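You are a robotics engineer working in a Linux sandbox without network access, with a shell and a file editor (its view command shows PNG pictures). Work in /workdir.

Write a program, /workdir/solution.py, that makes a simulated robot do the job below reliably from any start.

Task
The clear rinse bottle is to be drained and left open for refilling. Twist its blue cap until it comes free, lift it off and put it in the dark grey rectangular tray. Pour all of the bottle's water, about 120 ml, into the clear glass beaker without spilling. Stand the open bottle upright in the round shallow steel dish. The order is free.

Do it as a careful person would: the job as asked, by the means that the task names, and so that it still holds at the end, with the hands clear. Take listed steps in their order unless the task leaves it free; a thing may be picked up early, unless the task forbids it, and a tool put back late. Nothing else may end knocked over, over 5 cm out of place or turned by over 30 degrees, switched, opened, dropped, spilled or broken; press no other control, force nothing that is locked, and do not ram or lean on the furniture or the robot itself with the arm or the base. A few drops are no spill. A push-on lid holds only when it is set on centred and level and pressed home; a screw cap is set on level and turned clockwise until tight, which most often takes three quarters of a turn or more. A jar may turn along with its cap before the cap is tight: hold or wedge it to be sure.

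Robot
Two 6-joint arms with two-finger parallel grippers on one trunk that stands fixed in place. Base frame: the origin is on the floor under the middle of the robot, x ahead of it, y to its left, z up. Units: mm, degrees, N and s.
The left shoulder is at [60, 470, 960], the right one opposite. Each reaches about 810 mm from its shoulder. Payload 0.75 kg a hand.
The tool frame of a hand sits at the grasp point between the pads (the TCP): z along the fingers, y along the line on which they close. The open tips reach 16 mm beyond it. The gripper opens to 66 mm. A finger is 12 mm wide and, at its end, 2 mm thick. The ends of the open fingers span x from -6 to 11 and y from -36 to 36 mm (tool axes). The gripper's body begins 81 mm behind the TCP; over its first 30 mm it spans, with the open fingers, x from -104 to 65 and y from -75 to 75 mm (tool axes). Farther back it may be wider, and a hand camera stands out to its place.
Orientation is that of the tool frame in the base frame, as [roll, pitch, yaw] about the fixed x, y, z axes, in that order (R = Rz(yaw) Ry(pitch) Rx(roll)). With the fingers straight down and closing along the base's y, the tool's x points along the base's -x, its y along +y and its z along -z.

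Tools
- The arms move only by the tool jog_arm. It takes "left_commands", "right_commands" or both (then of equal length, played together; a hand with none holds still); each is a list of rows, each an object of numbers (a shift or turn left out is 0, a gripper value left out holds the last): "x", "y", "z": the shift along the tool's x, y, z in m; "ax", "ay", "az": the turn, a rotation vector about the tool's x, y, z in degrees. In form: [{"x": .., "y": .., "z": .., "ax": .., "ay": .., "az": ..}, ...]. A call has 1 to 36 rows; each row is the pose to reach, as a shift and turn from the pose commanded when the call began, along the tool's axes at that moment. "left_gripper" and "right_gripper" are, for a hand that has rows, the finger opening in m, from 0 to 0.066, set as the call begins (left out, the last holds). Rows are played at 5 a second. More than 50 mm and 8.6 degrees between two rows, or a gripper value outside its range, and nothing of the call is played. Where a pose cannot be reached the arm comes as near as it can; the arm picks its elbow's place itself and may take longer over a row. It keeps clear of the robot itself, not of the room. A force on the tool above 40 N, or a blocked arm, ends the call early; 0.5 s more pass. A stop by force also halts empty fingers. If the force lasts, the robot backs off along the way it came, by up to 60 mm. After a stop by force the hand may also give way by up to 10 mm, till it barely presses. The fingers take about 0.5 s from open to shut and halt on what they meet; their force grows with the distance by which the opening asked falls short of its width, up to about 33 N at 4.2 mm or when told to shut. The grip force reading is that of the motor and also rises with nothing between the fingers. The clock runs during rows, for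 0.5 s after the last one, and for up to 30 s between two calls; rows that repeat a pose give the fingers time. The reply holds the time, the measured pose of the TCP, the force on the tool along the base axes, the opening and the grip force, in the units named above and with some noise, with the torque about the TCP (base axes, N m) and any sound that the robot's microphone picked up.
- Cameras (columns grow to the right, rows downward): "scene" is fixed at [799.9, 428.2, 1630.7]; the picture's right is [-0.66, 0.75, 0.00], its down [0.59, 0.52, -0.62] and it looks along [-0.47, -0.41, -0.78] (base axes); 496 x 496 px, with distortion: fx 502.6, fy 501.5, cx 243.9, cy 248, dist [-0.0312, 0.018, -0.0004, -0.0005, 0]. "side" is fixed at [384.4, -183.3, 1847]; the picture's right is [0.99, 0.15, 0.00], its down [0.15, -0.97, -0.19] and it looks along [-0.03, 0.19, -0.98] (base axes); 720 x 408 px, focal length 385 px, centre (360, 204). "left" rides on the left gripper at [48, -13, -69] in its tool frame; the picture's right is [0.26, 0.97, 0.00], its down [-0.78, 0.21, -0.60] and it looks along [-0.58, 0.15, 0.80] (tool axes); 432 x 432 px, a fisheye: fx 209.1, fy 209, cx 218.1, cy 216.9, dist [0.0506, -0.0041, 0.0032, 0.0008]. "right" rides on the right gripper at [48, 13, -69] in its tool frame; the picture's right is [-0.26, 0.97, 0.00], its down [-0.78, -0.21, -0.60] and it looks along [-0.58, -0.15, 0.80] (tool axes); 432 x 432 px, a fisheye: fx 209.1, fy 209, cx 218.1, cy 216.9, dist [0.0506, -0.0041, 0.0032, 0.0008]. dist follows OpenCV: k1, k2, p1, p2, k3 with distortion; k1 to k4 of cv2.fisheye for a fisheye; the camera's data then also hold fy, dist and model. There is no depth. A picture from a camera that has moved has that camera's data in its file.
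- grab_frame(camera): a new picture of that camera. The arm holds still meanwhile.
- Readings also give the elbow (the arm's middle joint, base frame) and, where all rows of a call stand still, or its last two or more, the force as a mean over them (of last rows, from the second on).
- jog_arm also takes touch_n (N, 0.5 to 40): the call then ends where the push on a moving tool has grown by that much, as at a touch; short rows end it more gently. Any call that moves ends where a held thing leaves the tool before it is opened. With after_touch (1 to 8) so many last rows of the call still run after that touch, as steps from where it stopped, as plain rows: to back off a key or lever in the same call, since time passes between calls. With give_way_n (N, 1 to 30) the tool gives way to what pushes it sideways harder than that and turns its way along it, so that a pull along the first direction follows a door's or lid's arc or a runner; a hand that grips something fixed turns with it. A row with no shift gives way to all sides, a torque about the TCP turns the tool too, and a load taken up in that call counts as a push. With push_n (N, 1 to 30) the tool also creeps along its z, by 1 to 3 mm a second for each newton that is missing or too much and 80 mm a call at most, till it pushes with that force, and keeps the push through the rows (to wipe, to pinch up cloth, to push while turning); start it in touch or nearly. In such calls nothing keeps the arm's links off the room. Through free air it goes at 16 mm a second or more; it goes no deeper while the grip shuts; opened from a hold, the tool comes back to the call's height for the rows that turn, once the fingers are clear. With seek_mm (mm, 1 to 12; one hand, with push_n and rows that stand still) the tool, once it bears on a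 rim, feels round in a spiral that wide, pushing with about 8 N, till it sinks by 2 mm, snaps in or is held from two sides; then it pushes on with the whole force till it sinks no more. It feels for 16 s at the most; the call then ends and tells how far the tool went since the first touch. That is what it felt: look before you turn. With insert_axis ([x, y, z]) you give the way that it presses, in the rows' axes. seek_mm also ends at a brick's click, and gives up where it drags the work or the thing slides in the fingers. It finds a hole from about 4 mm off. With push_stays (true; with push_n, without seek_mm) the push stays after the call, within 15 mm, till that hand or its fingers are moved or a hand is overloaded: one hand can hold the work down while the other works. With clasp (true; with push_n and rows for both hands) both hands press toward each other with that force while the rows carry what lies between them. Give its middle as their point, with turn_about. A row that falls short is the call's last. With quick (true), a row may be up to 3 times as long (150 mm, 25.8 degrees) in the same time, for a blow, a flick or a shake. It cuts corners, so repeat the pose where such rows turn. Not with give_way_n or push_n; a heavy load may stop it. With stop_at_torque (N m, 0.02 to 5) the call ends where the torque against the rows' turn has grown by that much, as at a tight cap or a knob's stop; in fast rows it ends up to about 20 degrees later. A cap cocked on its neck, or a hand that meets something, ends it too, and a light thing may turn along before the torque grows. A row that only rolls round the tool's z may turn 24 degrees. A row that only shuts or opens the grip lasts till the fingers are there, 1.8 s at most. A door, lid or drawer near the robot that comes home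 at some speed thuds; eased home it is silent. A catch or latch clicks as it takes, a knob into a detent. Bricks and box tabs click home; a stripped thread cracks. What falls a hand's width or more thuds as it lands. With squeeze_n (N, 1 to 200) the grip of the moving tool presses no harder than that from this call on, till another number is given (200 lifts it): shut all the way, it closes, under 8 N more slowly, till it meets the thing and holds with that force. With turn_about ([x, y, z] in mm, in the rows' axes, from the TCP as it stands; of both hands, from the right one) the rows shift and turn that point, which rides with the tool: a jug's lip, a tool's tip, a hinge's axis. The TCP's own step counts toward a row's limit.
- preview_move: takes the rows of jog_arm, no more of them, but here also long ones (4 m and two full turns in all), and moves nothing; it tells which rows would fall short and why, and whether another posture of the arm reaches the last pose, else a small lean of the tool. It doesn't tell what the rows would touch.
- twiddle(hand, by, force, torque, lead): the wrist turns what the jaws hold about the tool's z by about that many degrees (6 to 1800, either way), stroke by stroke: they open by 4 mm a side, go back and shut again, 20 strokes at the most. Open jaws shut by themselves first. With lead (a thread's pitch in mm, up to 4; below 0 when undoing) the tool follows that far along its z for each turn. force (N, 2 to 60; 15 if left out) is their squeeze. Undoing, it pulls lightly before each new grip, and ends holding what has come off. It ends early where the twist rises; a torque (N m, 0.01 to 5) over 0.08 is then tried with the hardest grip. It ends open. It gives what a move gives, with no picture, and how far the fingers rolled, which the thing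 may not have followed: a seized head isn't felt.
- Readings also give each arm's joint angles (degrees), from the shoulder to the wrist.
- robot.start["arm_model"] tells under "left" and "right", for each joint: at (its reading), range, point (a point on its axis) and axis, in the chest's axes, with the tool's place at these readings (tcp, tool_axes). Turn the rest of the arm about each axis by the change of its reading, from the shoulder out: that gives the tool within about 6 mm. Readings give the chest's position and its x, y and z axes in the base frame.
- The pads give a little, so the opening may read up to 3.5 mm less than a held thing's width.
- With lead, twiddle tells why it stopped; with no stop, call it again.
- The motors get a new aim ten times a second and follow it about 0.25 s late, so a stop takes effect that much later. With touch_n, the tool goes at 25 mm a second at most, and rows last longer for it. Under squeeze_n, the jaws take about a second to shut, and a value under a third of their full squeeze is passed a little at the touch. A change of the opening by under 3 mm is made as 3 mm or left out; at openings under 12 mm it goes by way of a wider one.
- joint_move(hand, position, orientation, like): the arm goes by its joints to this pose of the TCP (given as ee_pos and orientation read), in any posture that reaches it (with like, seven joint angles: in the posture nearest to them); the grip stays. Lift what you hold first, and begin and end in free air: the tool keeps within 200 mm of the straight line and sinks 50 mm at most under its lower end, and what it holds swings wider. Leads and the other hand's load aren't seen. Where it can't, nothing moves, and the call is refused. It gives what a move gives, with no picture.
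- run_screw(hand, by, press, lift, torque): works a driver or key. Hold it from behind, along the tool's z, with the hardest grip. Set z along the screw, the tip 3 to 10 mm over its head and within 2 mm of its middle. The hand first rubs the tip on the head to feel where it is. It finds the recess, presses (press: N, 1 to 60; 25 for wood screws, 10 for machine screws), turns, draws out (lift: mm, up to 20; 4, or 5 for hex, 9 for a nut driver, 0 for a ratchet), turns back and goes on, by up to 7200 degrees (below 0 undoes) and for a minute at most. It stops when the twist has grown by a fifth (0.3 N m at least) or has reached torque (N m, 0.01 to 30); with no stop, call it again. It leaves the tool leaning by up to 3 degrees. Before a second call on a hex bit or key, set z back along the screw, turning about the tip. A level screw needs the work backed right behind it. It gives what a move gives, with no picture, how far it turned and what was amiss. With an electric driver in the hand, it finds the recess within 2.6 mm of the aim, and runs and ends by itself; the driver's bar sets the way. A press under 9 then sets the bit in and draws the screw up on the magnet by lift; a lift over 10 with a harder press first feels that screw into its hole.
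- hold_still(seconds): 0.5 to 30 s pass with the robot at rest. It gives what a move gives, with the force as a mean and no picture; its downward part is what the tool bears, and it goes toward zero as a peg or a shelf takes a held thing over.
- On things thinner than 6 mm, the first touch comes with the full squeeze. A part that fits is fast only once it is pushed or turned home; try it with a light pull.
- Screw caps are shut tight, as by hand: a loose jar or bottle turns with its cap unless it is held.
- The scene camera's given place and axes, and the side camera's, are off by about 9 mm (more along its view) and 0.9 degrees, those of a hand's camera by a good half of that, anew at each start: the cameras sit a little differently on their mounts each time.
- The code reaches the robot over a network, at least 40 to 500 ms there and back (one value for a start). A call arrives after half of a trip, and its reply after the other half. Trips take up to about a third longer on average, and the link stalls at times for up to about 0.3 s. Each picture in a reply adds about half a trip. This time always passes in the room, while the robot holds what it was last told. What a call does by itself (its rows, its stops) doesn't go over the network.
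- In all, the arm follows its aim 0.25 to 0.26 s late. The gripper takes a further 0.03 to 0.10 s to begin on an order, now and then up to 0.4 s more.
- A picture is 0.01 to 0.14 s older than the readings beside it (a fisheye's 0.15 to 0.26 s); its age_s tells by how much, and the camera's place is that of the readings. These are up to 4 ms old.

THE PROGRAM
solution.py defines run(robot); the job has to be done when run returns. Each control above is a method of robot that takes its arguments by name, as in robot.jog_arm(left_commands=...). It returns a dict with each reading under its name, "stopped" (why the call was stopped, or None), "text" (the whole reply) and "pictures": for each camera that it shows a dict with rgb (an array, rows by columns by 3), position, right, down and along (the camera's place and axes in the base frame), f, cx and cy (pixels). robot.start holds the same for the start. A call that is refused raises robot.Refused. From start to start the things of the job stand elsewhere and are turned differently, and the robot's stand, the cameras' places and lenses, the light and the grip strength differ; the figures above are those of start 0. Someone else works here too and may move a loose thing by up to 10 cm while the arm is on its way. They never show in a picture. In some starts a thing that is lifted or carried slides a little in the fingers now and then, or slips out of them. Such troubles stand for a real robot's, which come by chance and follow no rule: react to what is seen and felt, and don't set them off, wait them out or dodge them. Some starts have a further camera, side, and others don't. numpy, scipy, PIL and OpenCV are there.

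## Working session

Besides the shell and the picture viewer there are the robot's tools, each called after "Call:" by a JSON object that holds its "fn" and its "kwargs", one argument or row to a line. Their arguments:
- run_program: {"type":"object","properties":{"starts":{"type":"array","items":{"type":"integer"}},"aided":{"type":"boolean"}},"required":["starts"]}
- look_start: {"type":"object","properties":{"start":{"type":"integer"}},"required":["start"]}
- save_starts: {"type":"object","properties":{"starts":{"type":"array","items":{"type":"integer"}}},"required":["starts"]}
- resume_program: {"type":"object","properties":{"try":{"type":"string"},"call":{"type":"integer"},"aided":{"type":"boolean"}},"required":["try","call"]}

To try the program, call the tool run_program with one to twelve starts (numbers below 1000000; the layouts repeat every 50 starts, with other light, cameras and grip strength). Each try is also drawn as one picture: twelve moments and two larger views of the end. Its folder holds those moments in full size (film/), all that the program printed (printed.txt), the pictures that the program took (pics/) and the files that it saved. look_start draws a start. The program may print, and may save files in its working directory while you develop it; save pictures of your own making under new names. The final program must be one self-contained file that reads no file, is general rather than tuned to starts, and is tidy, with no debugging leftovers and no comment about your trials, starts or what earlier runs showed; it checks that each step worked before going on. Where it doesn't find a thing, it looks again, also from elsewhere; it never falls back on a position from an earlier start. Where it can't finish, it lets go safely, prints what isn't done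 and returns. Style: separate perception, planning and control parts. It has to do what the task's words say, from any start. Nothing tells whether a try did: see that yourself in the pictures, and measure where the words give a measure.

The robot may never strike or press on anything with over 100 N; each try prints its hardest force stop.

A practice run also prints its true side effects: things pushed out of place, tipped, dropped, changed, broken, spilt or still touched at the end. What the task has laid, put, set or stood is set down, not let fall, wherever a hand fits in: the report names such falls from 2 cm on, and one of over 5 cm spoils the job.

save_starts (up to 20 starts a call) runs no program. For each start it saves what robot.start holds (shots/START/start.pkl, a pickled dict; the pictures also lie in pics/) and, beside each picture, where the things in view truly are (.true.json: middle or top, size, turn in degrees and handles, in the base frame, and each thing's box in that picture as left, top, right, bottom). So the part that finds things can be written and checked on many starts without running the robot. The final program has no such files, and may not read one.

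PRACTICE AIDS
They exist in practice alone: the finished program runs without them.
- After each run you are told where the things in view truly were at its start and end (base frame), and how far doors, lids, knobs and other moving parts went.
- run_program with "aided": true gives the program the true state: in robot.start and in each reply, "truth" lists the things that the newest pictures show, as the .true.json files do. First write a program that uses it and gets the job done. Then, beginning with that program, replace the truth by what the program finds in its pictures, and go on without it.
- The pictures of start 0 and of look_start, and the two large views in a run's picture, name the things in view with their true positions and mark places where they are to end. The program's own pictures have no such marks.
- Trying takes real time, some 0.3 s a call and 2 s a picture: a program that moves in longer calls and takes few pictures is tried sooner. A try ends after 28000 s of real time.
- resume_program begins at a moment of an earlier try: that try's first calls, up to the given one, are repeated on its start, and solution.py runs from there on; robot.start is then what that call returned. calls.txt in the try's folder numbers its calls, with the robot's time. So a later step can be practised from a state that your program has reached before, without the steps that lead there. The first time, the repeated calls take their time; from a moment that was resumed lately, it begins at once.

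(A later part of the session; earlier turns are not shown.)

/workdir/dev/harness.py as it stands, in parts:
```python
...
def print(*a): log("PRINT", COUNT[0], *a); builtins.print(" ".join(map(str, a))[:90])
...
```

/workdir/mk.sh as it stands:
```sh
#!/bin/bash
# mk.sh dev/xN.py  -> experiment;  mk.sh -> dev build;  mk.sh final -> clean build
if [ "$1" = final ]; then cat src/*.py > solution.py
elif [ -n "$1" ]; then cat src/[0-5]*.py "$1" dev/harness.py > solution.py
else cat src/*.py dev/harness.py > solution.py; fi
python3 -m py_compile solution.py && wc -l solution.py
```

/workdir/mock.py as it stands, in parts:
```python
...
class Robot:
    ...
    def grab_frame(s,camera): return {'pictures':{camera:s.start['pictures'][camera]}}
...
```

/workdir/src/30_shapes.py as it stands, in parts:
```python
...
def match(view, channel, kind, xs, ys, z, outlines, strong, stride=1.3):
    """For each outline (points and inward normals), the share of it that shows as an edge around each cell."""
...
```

Call:
{"fn": "resume_program", "kwargs": {
  "try": "037_start141",
  "call": 36,
  "aided": true
}}

```text
start 141: the program ran to its end; ended at 58 s after 3 calls; force stops 0; side effects: water jug tipped; water jug/cap was dropped, not set down; water jug was dropped, not set down; cap was let fall 20 cm into its place; picture: runs/039_start141/film.png
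truly, at the start (base frame, mm): lab bottle middle [434.0, 116.0, 848.0], turned 16.0 degrees; cap middle [434.0, 116.0, 909.0], turned 16.0 degrees; cap tray top [379.0, -328.0, 784.0], turned 61.0 degrees; lab beaker middle [493.0, -51.0, 827.0], turned -130.0 degrees; nut dish top [380.0, 399.0, 794.0], turned -170.0 degrees; steel parts dish middle [380.0, 399.0, 801.0], turned -170.0 degrees; felt wiping block middle [590.0, 240.0, 789.0], turned -80.0 degrees; cap tray middle [379.0, -328.0, 792.0], turned 61.0 degrees; suspension bush middle [600.0, 360.0, 800.0], turned -90.0 degrees; suspension bush middle [600.0, 425.0, 800.0], turned -90.0 degrees; left bench drawer middle [429.0, 350.0, 673.0], slid to 0.0 (shut 0.0, open 340.0); index card middle [610.0, -30.0, 781.0], turned -87.0 degrees
truly, at the end (base frame, mm): lab bottle middle [537.0, 120.0, 815.0], turned -98.0 degrees; cap middle [597.0, 115.0, 815.0], turned -98.0 degrees; cap tray top [379.0, -328.0, 784.0], turned 61.0 degrees; lab beaker middle [493.0, -51.0, 827.0], turned -130.0 degrees; nut dish top [380.0, 399.0, 794.0], turned -170.0 degrees; felt wiping block middle [590.0, 240.0, 789.0], turned -80.0 degrees; index card middle [610.0, -30.0, 781.0], turned -87.0 degrees; cap tray middle [379.0, -328.0, 792.0], turned 61.0 degrees; suspension bush middle [600.0, 360.0, 800.0], turned -90.0 degrees; steel parts dish middle [380.0, 399.0, 801.0], turned -170.0 degrees; nut driver middle [580.0, -250.0, 795.0], turned -82.0 degrees; marking paint tin middle [780.0, 120.0, 796.0], turned -90.0 degrees; left bench drawer middle [429.0, 350.0, 673.0], slid to 0.0 (shut 0.0, open 340.0); suspension bush middle [600.0, 425.0, 800.0], turned -90.0 degrees; scan button middle [610.0, -545.0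, 819.0], slid to -0.0 (shut 0.0, open 3.0); barcode scanner middle [610.0, -520.0, 798.0], turned -90.0 degrees
truly, parts that move: left bench drawer slides from 0 (shut) to 340 (open) mm: 0 at the start, 0 to 0 on the way, 0 at the end; scan button slides from 0 (shut) to 3 (open) mm: -0 at the start, -0 to -0 on the way, -0 at the end; right bench drawer slides from 0 (shut) to 340 (open) mm: 0 at the start, 0 to 0 on the way, 0 at the end; parts scale tare button slides from 0 (shut) to 2 (open) mm: -0 at the start, -0 to -0 on the way, -0 at the end
start 56.6 [447.6, 97.5, 985.1] 0.0 {'lab bottle': ([537.0, 120.0, 815.0], 90), 'cap': ([597.0, 115.0, 815.0], 90)}
time_s: 56.6
left_ee_pos: [447.6, 97.5, 985.1]
left_orientation: [-179.1, 79.6, 136.8]
left_contact_force: [1.2, 0.9, 0.5]
left_wrist_torque: [0.08, 0.08, -0.04]
left_width: 0.0
left_finger_force: 20.8
left_joint angles: [43.7, 14.3, 0.0, 121.4, -0.7, -35.3, 0.6]
left_elbow: [155.1, 379.1, 1235.9]
r
scene None None None {'lab bottle': ([537.0, 120.0, 815.0], 90), 'cap': ([597.0, 115.0, 815.0], 90)}
hold 58.3 [447.6, 97.6, 985.0] 0.0 {'lab bottle': ([537.0, 120.0, 815.0], 90), 'cap': ([597.0, 115.0, 815.0], 90)}
scene None None None {'lab bottle': ([537.0, 120.0, 815.0], 90), 'cap': ([597.0, 115.0, 815.0], 90)}
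```

```bash
cd /workdir; cat > solution.py <<'EOF'
def show(tag, r):
    t = {x["name"]: (x.get("centre"), x.get("tilt")) for x in r.get("truth", []) if x["name"] in ("lab bottle",)}
    print(tag, r.get("time_s"), r.get("left_ee_pos"), r.get("left_orientation"), r.get("left_width"), r.get("left_finger_force"), r.get("left_contact_force"), t)
def run(robot):
    show("start", robot.start)
    show("scene", robot.grab_frame(camera="scene"))
    show("left", robot.grab_frame(camera="left"))
EOF
grep -n "STEP take_bottle" -A40 runs/038_start141/log.txt | grep "^[0-9]*-#" | cut -c1-220 | sed -n 1,22p
```

```text
34-# 19 joint_move  26.3  l n0 p[392.2 132.9 1060.7] q[49.2 8.7 0.0 81.6 -9.7 69.8 27.1] F[2.6 -1.3 7.4] w66.1 g0.2 
35-# 20 grab_frame left   
37-# 21 joint_move  29.5  l n0 p[362.2 174.1 1043.5] q[44.2 -13.4 0.0 140.5 -0.9 -25.2 0.7] F[10.2 -9.6 -0.7] w66.1 g0.1 
38-# 22 jog_arm  31.9  l n9 p[361.0 177.9 988.2] q[44.1 -4.2 0.0 145.8 -0.1 -39.9 -0.2] F[2.3 0.3 -8.5] w66.1 g0.1 
40-# 23 jog_arm  33.5  l n5 p[360.4 176.6 991.6] q[44.1 -4.6 0.0 145.7 -0.9 -39.9 0.3] F[1.2 -0.6 -6.4] w66.1 g0.1 
42-# 24 grab_frame left   
44-# 25 jog_arm  36.2  l n8 p[398.2 145.0 956.4] q[43.6 9.1 0.0 137.0 -0.8 -44.2 0.5] F[1.5 0.2 -6.0] w66.1 g0.1 
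46-# 26 grab_frame left   
48-# 27 jog_arm  39.1  l n8 p[436.8 105.9 947.4] q[43.7 17.6 0.0 125.3 -1.2 -41.1 0.7] F[1.1 -1.3 -0.4] w66.1 g0.1 
50-# 28 grab_frame left   
52-# 29 jog_arm  42.1  l n9 p[445.1 97.7 913.5] q[43.7 24.8 0.0 122.9 -1.2 -46.2 0.7] F[-2.0 2.3 -3.5] w66.1 g0.1 
54-# 30 grab_frame left   
55-# 31 jog_arm  46.3  l n17 p[445.7 97.6 855.7] q[43.7 35.1 0.0 121.5 -1.1 -55.1 0.7] F[2.7 -1.9 -5.4] w66.1 g0.1 
57-# 32 jog_arm  47.6  l n3 p[445.8 97.8 855.6] q[43.7 35.1 0.0 121.5 -1.1 -55.0 0.7] F[1.9 -2.3 0.1] w62.8 g33.3 
59-# 33 jog_arm  51.9  l n18 p[446.9 96.3 978.2] q[43.7 15.0 0.0 121.4 -1.5 -35.2 1.2] F[2.9 -1.5 -3.8] w62.8 g33.2 
62-# 34 jog_arm  56.9  l n22 p[363.2 -151.1 977.3] q[64.0 38.0 0.0 80.5 0.1 -17.0 -0.3] F[-2.3 3.8 -4.3] w62.8 g33.5 
64-# 35 joint_move  58.9  r n0 p[334.2 -150.3 1113.3] q[49.5 12.7 0.0 63.2 -0.2 102.3 -62.7] F[-6.8 -9.8 -5.8] w66.1 g0.1 
65-# 36 grab_frame right   
66-# 37 jog_arm  61.3  r n7 p[354.0 -127.3 1074.9] q[49.5 18.3 0.0 62.4 -0.2 97.9 -62.4] F[-4.2 -4.1 -6.3] w66.1 g0.0 
69-# 38 grab_frame right   
70-# 39 jog_arm  63.3  r n5 p[355.0 -128.3 1075.9] q[49.5 18.6 0.0 61.8 -0.6 98.6 -62.4] F[-6.9 -6.2 -7.2] w66.1 g0.0 
72-# 40 jog_arm  64.7  r n3 p[355.2 -127.8 1075.8] q[49.5 18.6 0.0 61.8 -0.6 98.4 -62.4] F[8.0 10.0 7.1] w58.0 g0.0 
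```

Call:
{"fn": "resume_program", "kwargs": {
  "try": "037_start141",
  "call": 35,
  "aided": true
}}

```text
start 141: the program ran to its end; ended at 52 s after 2 calls; force stops 0; side effects: water jug is still touched; picture: runs/040_start141/film.png
truly, at the start (base frame, mm): lab bottle middle [434.0, 116.0, 848.0], turned 16.0 degrees; cap middle [434.0, 116.0, 909.0], turned 16.0 degrees; cap tray top [379.0, -328.0, 784.0], turned 61.0 degrees; lab beaker middle [493.0, -51.0, 827.0], turned -130.0 degrees; nut dish top [380.0, 399.0, 794.0], turned -170.0 degrees; steel parts dish middle [380.0, 399.0, 801.0], turned -170.0 degrees; felt wiping block middle [590.0, 240.0, 789.0], turned -80.0 degrees; cap tray middle [379.0, -328.0, 792.0], turned 61.0 degrees; suspension bush middle [600.0, 360.0, 800.0], turned -90.0 degrees; suspension bush middle [600.0, 425.0, 800.0], turned -90.0 degrees; left bench drawer middle [429.0, 350.0, 673.0], slid to 0.0 (shut 0.0, open 340.0); index card middle [610.0, -30.0, 781.0], turned -87.0 degrees
truly, at the end (base frame, mm): lab bottle middle [434.0, 116.0, 848.0], turned 16.0 degrees; cap middle [434.0, 116.0, 909.0], turned 16.0 degrees; cap tray top [379.0, -328.0, 784.0], turned 61.0 degrees; lab beaker middle [493.0, -51.0, 827.0], turned -130.0 degrees; nut dish top [380.0, 399.0, 794.0], turned -170.0 degrees; felt wiping block middle [590.0, 240.0, 789.0], turned -80.0 degrees; index card middle [610.0, -30.0, 781.0], turned -87.0 degrees; suspension bush middle [600.0, 360.0, 800.0], turned -90.0 degrees; left bench drawer middle [429.0, 350.0, 673.0], slid to 0.0 (shut 0.0, open 340.0); steel parts dish middle [380.0, 399.0, 801.0], turned -170.0 degrees; cap tray middle [379.0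, -328.0, 792.0], turned 61.0 degrees; marking paint tin middle [780.0, 120.0, 796.0], turned -90.0 degrees; suspension bush middle [600.0, 425.0, 800.0], turned -90.0 degrees; nut driver middle [580.0, -250.0, 795.0], turned -82.0 degrees; rubber stamp middle [780.0, -90.0, 819.0], turned -90.0 degrees; parts scale tare button middle [744.0, 355.0, 799.0], slid to -0.0 (shut 0.0, open 2.0)
truly, parts that move: left bench drawer slides from 0 (shut) to 340 (open) mm: 0 at the start, 0 to 0 on the way, 0 at the end; scan button slides from 0 (shut) to 3 (open) mm: -0 at the start, -0 to -0 on the way, -0 at the end; right bench drawer slides from 0 (shut) to 340 (open) mm: 0 at the start, 0 to 0 on the way, 0 at the end; parts scale tare button slides from 0 (shut) to 2 (open) mm: -0 at the start, -0 to -0 on the way, -0 at the end
start 52.2 [445.3, 99.0, 854.3] [-178.4, 78.1, 137.3] 63.2 32.7 [1.5, 1.4, -0.5] {'lab bottle': ([434.0, 116.0, 848.0], 0)}
scene None None None None None None {'lab bottle': ([434.0, 116.0, 848.0], 0)}
left None None None None None None {'lab bottle': ([434.0, 116.0, 848.0], 0)}
```

```bash
cd /workdir; ./mk.sh final; md5sum solution.py; ls runs/*/log.txt | wc -l; grep -H "TRUTH.* table .*-> table" runs/*/log.txt | grep -v "TRUTH [0-9]* cap table\|lab bottle" | sed 's/  */ /g' | cut -c1-170 | head -50; echo; grep -H "TRUTH [0-9]* lab bottle table .*-> table" runs/*/log.txt | grep "w 6[56]" | awk '$3<40' | sed 's/  */ /g' | cut -c1-170 | head -20
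```

```text
1734 solution.py
28c60799ab1278fc04f269ba206baa14  solution.py
107
runs/014_start10/log.txt: TRUTH 85 lab beaker table [ 420. -172. 827.] -> table [ 424. -170. 827.] tilt 0 w 62.6 65.7
runs/017_start23/log.txt: TRUTH 99 lab beaker table [ 479. -165. 827.] -> table [ 475. -170. 828.] tilt 2 w 61.6 3.4
runs/017_start23/log.txt: TRUTH 100 lab beaker table [ 475. -170. 828.] -> table [ 477. -170. 847.] tilt 1 w 61.6 3.4
runs/017_start23/log.txt: TRUTH 101 lab beaker table [ 477. -170. 847.] -> table [ 471. -149. 848.] tilt 1 w 61.6 3.4
runs/017_start23/log.txt: TRUTH 102 lab beaker table [ 471. -149. 848.] -> table [ 470. -150. 837.] tilt 2 w 61.6 3.4
runs/017_start23/log.txt: TRUTH 103 lab beaker table [ 470. -150. 837.] -> table [ 470. -150. 831.] tilt 1 w 61.6 3.4
runs/017_start23/log.txt: TRUTH 104 lab beaker table [ 470. -150. 831.] -> table [ 471. -149. 828.] tilt 1 w 61.6 3.4
runs/017_start23/log.txt: TRUTH 128 lab beaker table [ 471. -149. 828.] -> table [ 470. -152. 827.] tilt 0 w 59.2 65.9
runs/017_start23/log.txt: TRUTH 131 lab beaker table [ 470. -152. 827.] -> table [ 465. -160. 827.] tilt 0 w 59.2 65.9
runs/017_start23/log.txt: TRUTH 144 lab beaker table [ 465. -160. 827.] -> table [ 464. -163. 827.] tilt 0 w 59.2 65.9
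runs/017_start23/log.txt: TRUTH 162 lab beaker table [ 464. -163. 827.] -> table [ 463. -167. 827.] tilt 0 w 59.2 65.9
runs/017_start7/log.txt: TRUTH 96 lab beaker table [334. -55. 827.] -> table [337. -57. 828.] tilt 0 w 61.9 65.8
runs/017_start7/log.txt: TRUTH 97 lab beaker table [337. -57. 828.] -> table [340. -53. 829.] tilt 4 w 61.9 65.8
runs/017_start7/log.txt: TRUTH 99 lab beaker table [340. -53. 829.] -> table [343. -50. 831.] tilt 6 w 61.9 65.8
runs/017_start7/log.txt: TRUTH 100 lab beaker table [343. -50. 831.] -> table [343. -48. 827.] tilt 0 w 61.9 65.8
runs/017_start7/log.txt: TRUTH 103 lab beaker table [343. -48. 827.] -> table [334. -59. 827.] tilt 0 w 61.9 65.8
runs/017_start8/log.txt: TRUTH 113 lab beaker table [ 471. -213. 827.] -> table [ 469. -216. 828.] tilt 0 w 59.7 2.1
runs/017_start8/log.txt: TRUTH 114 lab beaker table [ 469. -216. 828.] -> table [ 471. -216. 844.] tilt 1 w 59.7 2.1
runs/017_start8/log.txt: TRUTH 115 lab beaker table [ 471. -216. 844.] -> table [ 455. -158. 844.] tilt 1 w 59.7 2.1
runs/017_start8/log.txt: TRUTH 116 lab beaker table [ 455. -158. 844.] -> table [ 455. -159. 839.] tilt 0 w 59.7 2.1
runs/017_start8/log.txt: TRUTH 117 lab beaker table [ 455. -159. 839.] -> table [ 454. -158. 830.] tilt 0 w 59.7 2.1
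runs/017_start8/log.txt: TRUTH 119 lab beaker table [ 454. -158. 830.] -> table [ 455. -158. 827.] tilt 0 w 59.7 32.1
runs/017_start8/log.txt: TRUTH 145 lab beaker table [ 455. -158. 827.] -> table [ 453. -162. 827.] tilt 0 w 58.2 66.0
runs/017_start8/log.txt: TRUTH 151 lab beaker table [ 453. -162. 827.] -> table [ 451. -166. 827.] tilt 0 w 58.2 66.0
runs/017_start8/log.txt: TRUTH 176 lab beaker table [ 451. -166. 827.] -> table [ 451. -169. 827.] tilt 0 w 58.2 66.0
runs/022_start11/log.txt: TRUTH 93 lab beaker table [ 395. -169. 827.] -> table [417. -78. 827.] tilt 0 w 61.4 31.7
runs/022_start11/log.txt: TRUTH 129 lab beaker table [417. -78. 827.] -> table [417. -82. 828.] tilt 0 w 61.4 3.2
runs/022_start11/log.txt: TRUTH 130 lab beaker table [417. -82. 828.] -> table [417. -82. 841.] tilt 0 w 61.4 3.2
runs/022_start11/log.txt: TRUTH 131 lab beaker table [417. -82. 841.] -> table [ 368. -126. 842.] tilt 1 w 61.4 3.2
runs/022_start11/log.txt: TRUTH 132 lab beaker table [ 368. -126. 842.] -> table [ 367. -126. 835.] tilt 1 w 61.4 3.2
runs/022_start11/log.txt: TRUTH 133 lab beaker table [ 367. -126. 835.] -> table [ 367. -127. 829.] tilt 1 w 61.4 3.2
runs/022_start11/log.txt: TRUTH 158 lab beaker table [ 367. -127. 829.] -> table [ 363. -131. 827.] tilt 0 w 61.4 65.9
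runs/022_start11/log.txt: TRUTH 189 lab beaker table [ 363. -131. 827.] -> table [ 363. -134. 839.] tilt 1 w 65.9 2.6
runs/022_start11/log.txt: TRUTH 190 lab beaker table [ 363. -134. 839.] -> table [ 393. -173. 839.] tilt 2 w 65.9 2.6
runs/022_start11/log.txt: TRUTH 192 lab beaker table [ 393. -173. 839.] -> table [ 394. -173. 829.] tilt 2 w 65.9 2.6
runs/022_start11/log.txt: TRUTH 195 lab beaker table [ 394. -173. 829.] -> table [ 394. -171. 827.] tilt 0 w 65.9 32.3
runs/022_start16/log.txt: TRUTH 97 lab beaker table [ 346. -114. 827.] -> table [ 352. -110. 829.] tilt 3 w 63.4 65.5
runs/022_start16/log.txt: TRUTH 99 lab beaker table [ 352. -110. 829.] -> table [ 351. -112. 827.] tilt 0 w 63.4 65.5
runs/022_start16/log.txt: TRUTH 103 lab beaker table [ 351. -112. 827.] -> table [ 348. -117. 827.] tilt 0 w 63.4 65.5
runs/022_start23/log.txt: TRUTH 98 lab beaker table [ 479. -165. 827.] -> table [ 477. -168. 828.] tilt 1 w 62.4 3.8
runs/022_start23/log.txt: TRUTH 99 lab beaker table [ 477. -168. 828.] -> table [ 479. -168. 845.] tilt 0 w 62.4 3.8
runs/022_start23/log.txt: TRUTH 100 lab beaker table [ 479. -168. 845.] -> table [431. -93. 844.] tilt 1 w 62.4 3.8
runs/022_start23/log.txt: TRUTH 101 lab beaker table [431. -93. 844.] -> table [430. -95. 838.] tilt 0 w 62.4 3.8
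runs/022_start23/log.txt: TRUTH 102 lab beaker table [430. -95. 838.] -> table [429. -96. 834.] tilt 1 w 62.4 3.8
runs/022_start23/log.txt: TRUTH 103 lab beaker table [429. -96. 834.] -> table [430. -95. 829.] tilt 0 w 62.4 3.8
runs/022_start23/log.txt: TRUTH 159 lab beaker table [430. -95. 829.] -> table [429. -99. 828.] tilt 0 w 65.9 4.2
runs/022_start23/log.txt: TRUTH 160 lab beaker table [429. -99. 828.] -> table [429. -99. 842.] tilt 0 w 65.9 4.2
runs/022_start23/log.txt: TRUTH 161 lab beaker table [429. -99. 842.] -> table [ 482. -169. 844.] tilt 1 w 65.9 4.2
runs/022_start23/log.txt: TRUTH 162 lab beaker table [ 482. -169. 844.] -> table [ 481. -169. 839.] tilt 1 w 65.9 4.2
runs/022_start23/log.txt: TRUTH 163 lab beaker table [ 481. -169. 839.] -> table [ 483. -167. 831.] tilt 1 w 65.9 4.2

runs/025_start21/log.txt: TRUTH 35 lab bottle table [393. -26. 815.] -> table [394. -24. 844.] tilt 56 w 65.8 45.1
runs/025_start21/log.txt: TRUTH 37 lab bottle table [394. -24. 844.] -> table [405. -4. 853.] tilt 29 w 65.8 45.1
runs/027_start21/log.txt: TRUTH 37 lab bottle table [393. -26. 815.] -> table [402. -28. 815.] tilt 90 w 65.8 25.9
runs/028_start21/log.txt: TRUTH 33 lab bottle table [393. -26. 815.] -> table [381. -73. 864.] tilt 0 w 65.8 44.1
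runs/028_start21/log.txt: TRUTH 35 lab bottle table [381. -73. 864.] -> table [370. -64. 866.] tilt 0 w 65.8 43.8
runs/028_start21/log.txt: TRUTH 37 lab bottle table [370. -64. 866.] -> table [370. -65. 855.] tilt 0 w 65.8 43.8
runs/028_start21/log.txt: TRUTH 38 lab bottle table [370. -65. 855.] -> table [371. -64. 849.] tilt 1 w 65.8 43.8
runs/029_start3/log.txt: TRUTH 31 lab bottle table [377. -1. 828.] -> table [373. -1. 815.] tilt 90 w 66.0 66.0
runs/029_start4/log.txt: TRUTH 31 lab bottle table [446. 65. 848.] -> table [450. 68. 848.] tilt 0 w 65.9 65.9
runs/029_start4/log.txt: TRUTH 32 lab bottle table [450. 68. 848.] -> table [452. 70. 849.] tilt 1 w 65.9 57.0
runs/029_start4/log.txt: TRUTH 33 lab bottle table [452. 70. 849.] -> table [459. -31. 827.] tilt 78 w 65.9 52.1
runs/029_start4/log.txt: TRUTH 34 lab bottle table [459. -31. 827.] -> table [464. -32. 815.] tilt 90 w 65.9 65.9
```

```bash
cd /workdir; cat src/35_map.py src/55_scout.py
```

```text
# --------------------------------------------------------------------------- perception: the map

class Eye:
    """A hand camera on an arm whose joints read off by unknown amounts.

    `errors` holds the seven joint offsets, then a small turn and shift of the camera on its mount.
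    """
    SPREAD = np.array([1.2, 1.2, 0.01, 1.2, 3.0, 3.0, 3.0, 0.5, 0.5, 0.5, 1.0, 1.0, 1.0])

    def __init__(self, model):
        self.model = model
        self.errors = np.zeros(13)
        self.mount = None

    def pose(self, reading):
        """Place and axes of the camera at these joint readings."""
        p, R = self.model.forward(reading + self.errors[:7])
        return p + R @ (self.mount[0] + self.errors[10:]), R @ from_rotvec(self.errors[7:10]) @ self.mount[1]

    def slopes(self, reading, point):
        """How a point that rides with the camera moves with each error."""
        axes, pivots, _, R = self.model.chain(reading + self.errors[:7])
        origin = self.pose(reading)[0]
        return np.c_[np.radians(np.cross(axes, point - pivots)).T, np.radians(np.cross(R.T, point - origin)).T, R]


class Map:
    """Places of the things on the table and the errors of both arms, adjusted together to all sightings."""

    def __init__(self, eyes):
        self.eyes = list(eyes)
        self.places = []
        self.heights = []  # what is known of each place's height: its value and its spread
        self.current, self.headings = {}, {}
        self.records = []
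        self.ties = set()  # places that link the two arms, and so are never doubted
        self.spread = np.diag(np.tile(Eye.SPREAD, len(self.eyes)) ** 2)

    def __contains__(self, shape):
        return shape in self.current

    def __getitem__(self, shape):
        return self.places[self.current[shape]].copy()

    def axes(self, shape):
        return turn(UP, self.headings.get(shape, 0.0))

    def forget(self, *shapes):
        for shape in shapes:
            self.current.pop(shape, None)

    def expect(self, shape, place):
        """Give a thing a new place, of which there is no sighting yet."""
        self.current[shape] = len(self.places)
        self.places.append(place)
        self.heights.append((shape.z, 1.0))
        self.adjust()

    def record(self, sighting, index):
        view, local = sighting.view, sighting.local
        size_error = np.hypot(0.01, 0.3 * np.linalg.norm(local) / (view.focal[0] * sighting.shape.radius))
        spread = view.axes.T @ sighting.spread @ view.axes + np.outer(local, local) * size_error ** 2
        return view.eye, view.reading, index, local, spread + np.eye(3) * (sighting.shape.blur ** 2 + 1.2)

    def linearise(self, record):
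        """Miss, slopes over all unknowns and spread of one record, in the base frame."""
        eye, reading, index, local, spread = record
        origin, axes = eye.pose(reading)
        seen = origin + axes @ local
        slopes = np.zeros((3, 13 * len(self.eyes) + 3 * len(self.places)))
        k = 13 * self.eyes.index(eye)
        slopes[:, k:k + 13] = eye.slopes(reading, seen)
        if index is None:
            return seen, slopes, axes @ spread @ axes.T
        k = 13 * len(self.eyes) + 3 * index
        slopes[:, k:k + 3] = -np.eye(3)
        return seen - self.places[index], slopes, axes @ spread @ axes.T

    def surprise(self, sighting):
        """How far, in standard deviations, a sighting lies from the thing's height and from its known place."""
        seen, slopes, spread = self.linearise(self.record(sighting, None))
        high = abs(seen[2] - sighting.shape.z) / np.sqrt((slopes @ self.spread @ slopes.T + spread)[2, 2] + 4)
        if sighting.shape not in self:
            return high, np.inf
        miss, slopes, spread = self.linearise(self.record(sighting, self.current[sighting.shape]))
        return high, np.sqrt(miss @ np.linalg.solve(slopes @ self.spread @ slopes.T + spread + np.eye(3), miss))

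    def add(self, sighting):
        """Take a sighting in; a thing that is not where it was gets a new place."""
        shape, seen = sighting.shape, self.linearise(self.record(sighting, None))[0]
        if shape not in self or self.surprise(sighting)[1] > (4.5 if gap(seen, self[shape]) > 20 else 7.5):
            self.expect(shape, seen)
        self.headings[shape] = bearing(sighting.axes[:, 0])
        self.take_in(sighting, self.current[shape])

    def tie(self, sighting, eye, reading, place, blur):
        """Link the arms by a thing that one sees and the other holds at `place`, give or take `blur` along its tool's axes.

        Returns the place that suits both best.
        """
        origin, axes = eye.pose(reading)
        to_camera, index = eye.mount[1].T, len(self.places)
        self.records.append((eye, reading, index, (place - origin) @ axes, to_camera @ np.diag(blur ** 2) @ to_camera.T))
        self.places.append(place)
        self.heights.append((place[2], 1e3))
        self.ties.add(index)
        self.take_in(sighting, index)
        return self.places[index]

    def take_in(self, sighting, index):
        self.records.append(self.record(sighting, index))
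        self.adjust()
        view = sighting.view
        view.origin, view.axes = view.eye.pose(view.reading)

    def adjust(self):
        split = 13 * len(self.eyes)
        prior = np.concatenate([Eye.SPREAD] * len(self.eyes) + [[1e3, 1e3, spread] for _, spread in self.heights]) ** -2.0
        for sweep in range(4):
            off = np.concatenate([eye.errors for eye in self.eyes] +
                                 [UP * (p[2] - z) for p, (z, _) in zip(self.places, self.heights)])
            normal, pull = np.diag(prior), prior * off
            for record in self.records:
                miss, slopes, spread = self.linearise(record)
                weight = np.linalg.inv(spread)
                if sweep and record[2] not in self.ties:
                    weight /= 1 + miss @ weight @ miss / 9
                normal += slopes.T @ weight @ slopes
                pull += slopes.T @ weight @ miss
            self.spread = np.linalg.inv(normal)
            step = -self.spread @ pull
            for eye, change in zip(self.eyes, step[:split].reshape(-1, 13)):
                eye.errors += change
            self.places = [p + change for p, change in zip(self.places, step[split:].reshape(-1, 3))]

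    def spot(self, view, shape):
        """The sighting of a thing in a view, if there is a trustworthy one."""
        if shape in self:
            low, high = self[shape][:2] - 125, self[shape][:2] + 125
        else:
            low, high = np.maximum([190, -640], view.origin[:2] - 360), np.minimum([740, 640], view.origin[:2] + 360)
        found = search(shape, view, low, high)
        if isinstance(shape, (Cap, Tray)) and shape in self:
            found.append(Sighting(shape, view, self[shape], self.axes(shape), WIDE_REACHES))
        best, best_rank = None, shape.doubt
        for sighting in found:
            way = view.origin - sighting.place
            high_by, off_by = self.surprise(sighting)
            is_bottle = shape is BEAKER and any(gap(sighting.place, self[top]) < 55 for top in (CAP, MOUTH) if top in self)
            in_place = shape in self and gap(sighting.place, self[shape]) < 30
            steep = unit(way)[2] > shape.steepness or shape is CAP and in_place
            plausible = np.linalg.norm(way) < 480 and steep and high_by < (5.0 if in_place else 3.5)
            rank = sighting.quality + shape.credit * (off_by < 4.5)
            if plausible and not is_bottle and sighting.shown > shape.least and rank > best_rank:
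                best, best_rank = sighting, rank
        return best

    def confirms(self, view, shape):
        """Whether a close view, which may show only a part of a thing, has it still in its place."""
        seen = Sighting(shape, view, self[shape], self.axes(shape), (12, 8, 5, 3))
        return seen.shown < 0.25 or (seen.quality > 0.4 and gap(seen.place, self[shape]) < 12)

    def follow(self, view, shape):
        """Take in a close view of a thing that is expected near its place; tells whether it was there."""
        seen = Sighting(shape, view, self[shape], self.axes(shape), WIDE_REACHES)
        there = seen.quality > shape.doubt - 0.1 and gap(seen.place, self[shape]) < 25
        if there:
            self.add(seen)
        return there

    def observe(self, view, *shapes):
        """Take in what a view shows of these things; returns the sightings by thing."""
        seen = {}
        for shape in shapes:
            sighting = self.spot(view, shape)
            if sighting:
                self.add(sighting)
                seen[shape] = sighting
        return seen


# --------------------------------------------------------------------------- control: looking for things

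class Scout:
    """Points the hand cameras at the bench and keeps the map up to date."""
    ROUND = np.array([[400, 80], [380, 300], [540, 120], [310, 120], [520, 380], [300, 400], [420, -40], [560, -20]])

    def __init__(self, left, right):
        self.left, self.right = left, right
        self.map = Map([left.eye, right.eye])

    @staticmethod
    def turn_to(arm, target, distance, veer=0.0, steepest=90):
        """Point the camera at a place as steeply as the arm can; tells whether it could."""
        for dip in range(steepest, 39, -10):
            pose = viewpoint(arm, target, distance, dip, veer)
            if arm.solve(*pose, least_bend=52.0) is not None:
                arm.swing(*pose)
                return True
        return False

    def gaze(self, arm, target, distance, shapes, veer=0.0):
        """Look at a place; returns the sightings of these things."""
        return self.map.observe(arm.look(), *shapes) if self.turn_to(arm, target, distance, veer) else {}

    def find_any(self, arm, shapes, distance, also=(), veer=0.0):
        """Look from near by at a thing that has one of these shapes, and tell which.

        If it is not about where it was, search the arm's side of the bench.
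        """
        for place in [None, *self.ROUND * (1, 1 if arm is self.left else -1)]:
            if place is not None:
                self.gaze(arm, at_height(place, max(shapes[0].z, BEAKER.z)), 280, shapes, veer)
            for shape in shapes:
                if shape in self.map and shape in self.gaze(arm, self.map[shape], distance, (shape, *also), veer):
                    self.map.forget(*(other for other in shapes if other is not shape))
                    return shape
                self.map.forget(shape)
        raise Trouble(f"the {shapes[0].name} was not found")

    def find(self, arm, shape, distance, also=(), veer=0.0):
        return self.map[self.find_any(arm, (shape,), distance, also, veer)]

    def survey(self):
        """Find all four things. Seeing each from several sides also calibrates the arms."""
        left, right = self.left, self.right
        right.park()
        left.park()
        self.map.observe(left.look(), CAP, DISH)
        self.gaze(left, np.array([400.0, 60.0, CAP.z]), 270, (CAP, BEAKER), veer=20)
        self.map.observe(right.look(), TRAY, BEAKER)
        self.find(left, DISH, 270)
        left.park()
        self.gaze(right, np.array([400.0, -60.0, BEAKER.z]), 300, (CAP, BEAKER, TRAY), veer=-20)
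        self.find(right, BEAKER, 220, (CAP,), veer=30)
        self.find(right, TRAY, 300, (BEAKER,), veer=-30)
        right.park()
```

```bash
cd /workdir; for k in "steel parts dish" "cap tray"; do echo "== $k"; grep -H "TRUTH [0-9]* $k table" runs/*/log.txt | sed 's/  */ /g' | cut -c1-170 | head -20; done
python3 - <<'EOF'
import re,glob,numpy as np
# jumps of things on the table of > 30 mm with no hand on them
for f in sorted(glob.glob('/workdir/runs/*/log.txt')):
    step=''
    for l in open(f):
        if l.startswith('STEP'): step=l.split()[1]
        m=re.match(r'\s*TRUTH (\d+) (lab beaker|lab bottle|cap tray|steel parts dish) table \[(.*?)\] -> table \[(.*?)\] tilt (\S+) w (\S+) (\S+)',l)
        if m:
            a,b=np.array(m[3].split(),float),np.array(m[4].split(),float)
            if np.linalg.norm(a-b)>25 and abs(a[2]-b[2])<1.5 and a[2] in (827,848,801,792): print(f[14:-8],m[1],step,m[2],a,b)
EOF
```

```text
== steel parts dish
runs/031_start95/log.txt: TRUTH 145 steel parts dish table [324. 234. 801.] -> table [321. 233. 805.] tilt 6 w 65.9 65.6
runs/031_start95/log.txt: TRUTH 147 steel parts dish table [321. 233. 805.] -> table [323. 236. 801.] tilt 0 w 60.8 65.6
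== cap tray
runs/024_start28/log.txt: TRUTH 222 cap tray table [ 324. -441. 792.] -> table [ 331. -440. 792.] tilt 0 w 66.1 66.1
022_start11 93 move_beaker lab beaker [ 395. -169.  827.] [417. -78. 827.]
029_start2 64 survey lab bottle [360.  44. 848.] [364. -76. 849.]
030_start85 30 take_bottle lab beaker [406. -45. 827.] [466. -64. 827.]
030_start88 105 move_beaker lab beaker [543. -85. 848.] [516. -54. 849.]
031_start21 33 take_bottle lab beaker [448. -75. 827.] [ 491. -136.  827.]
```

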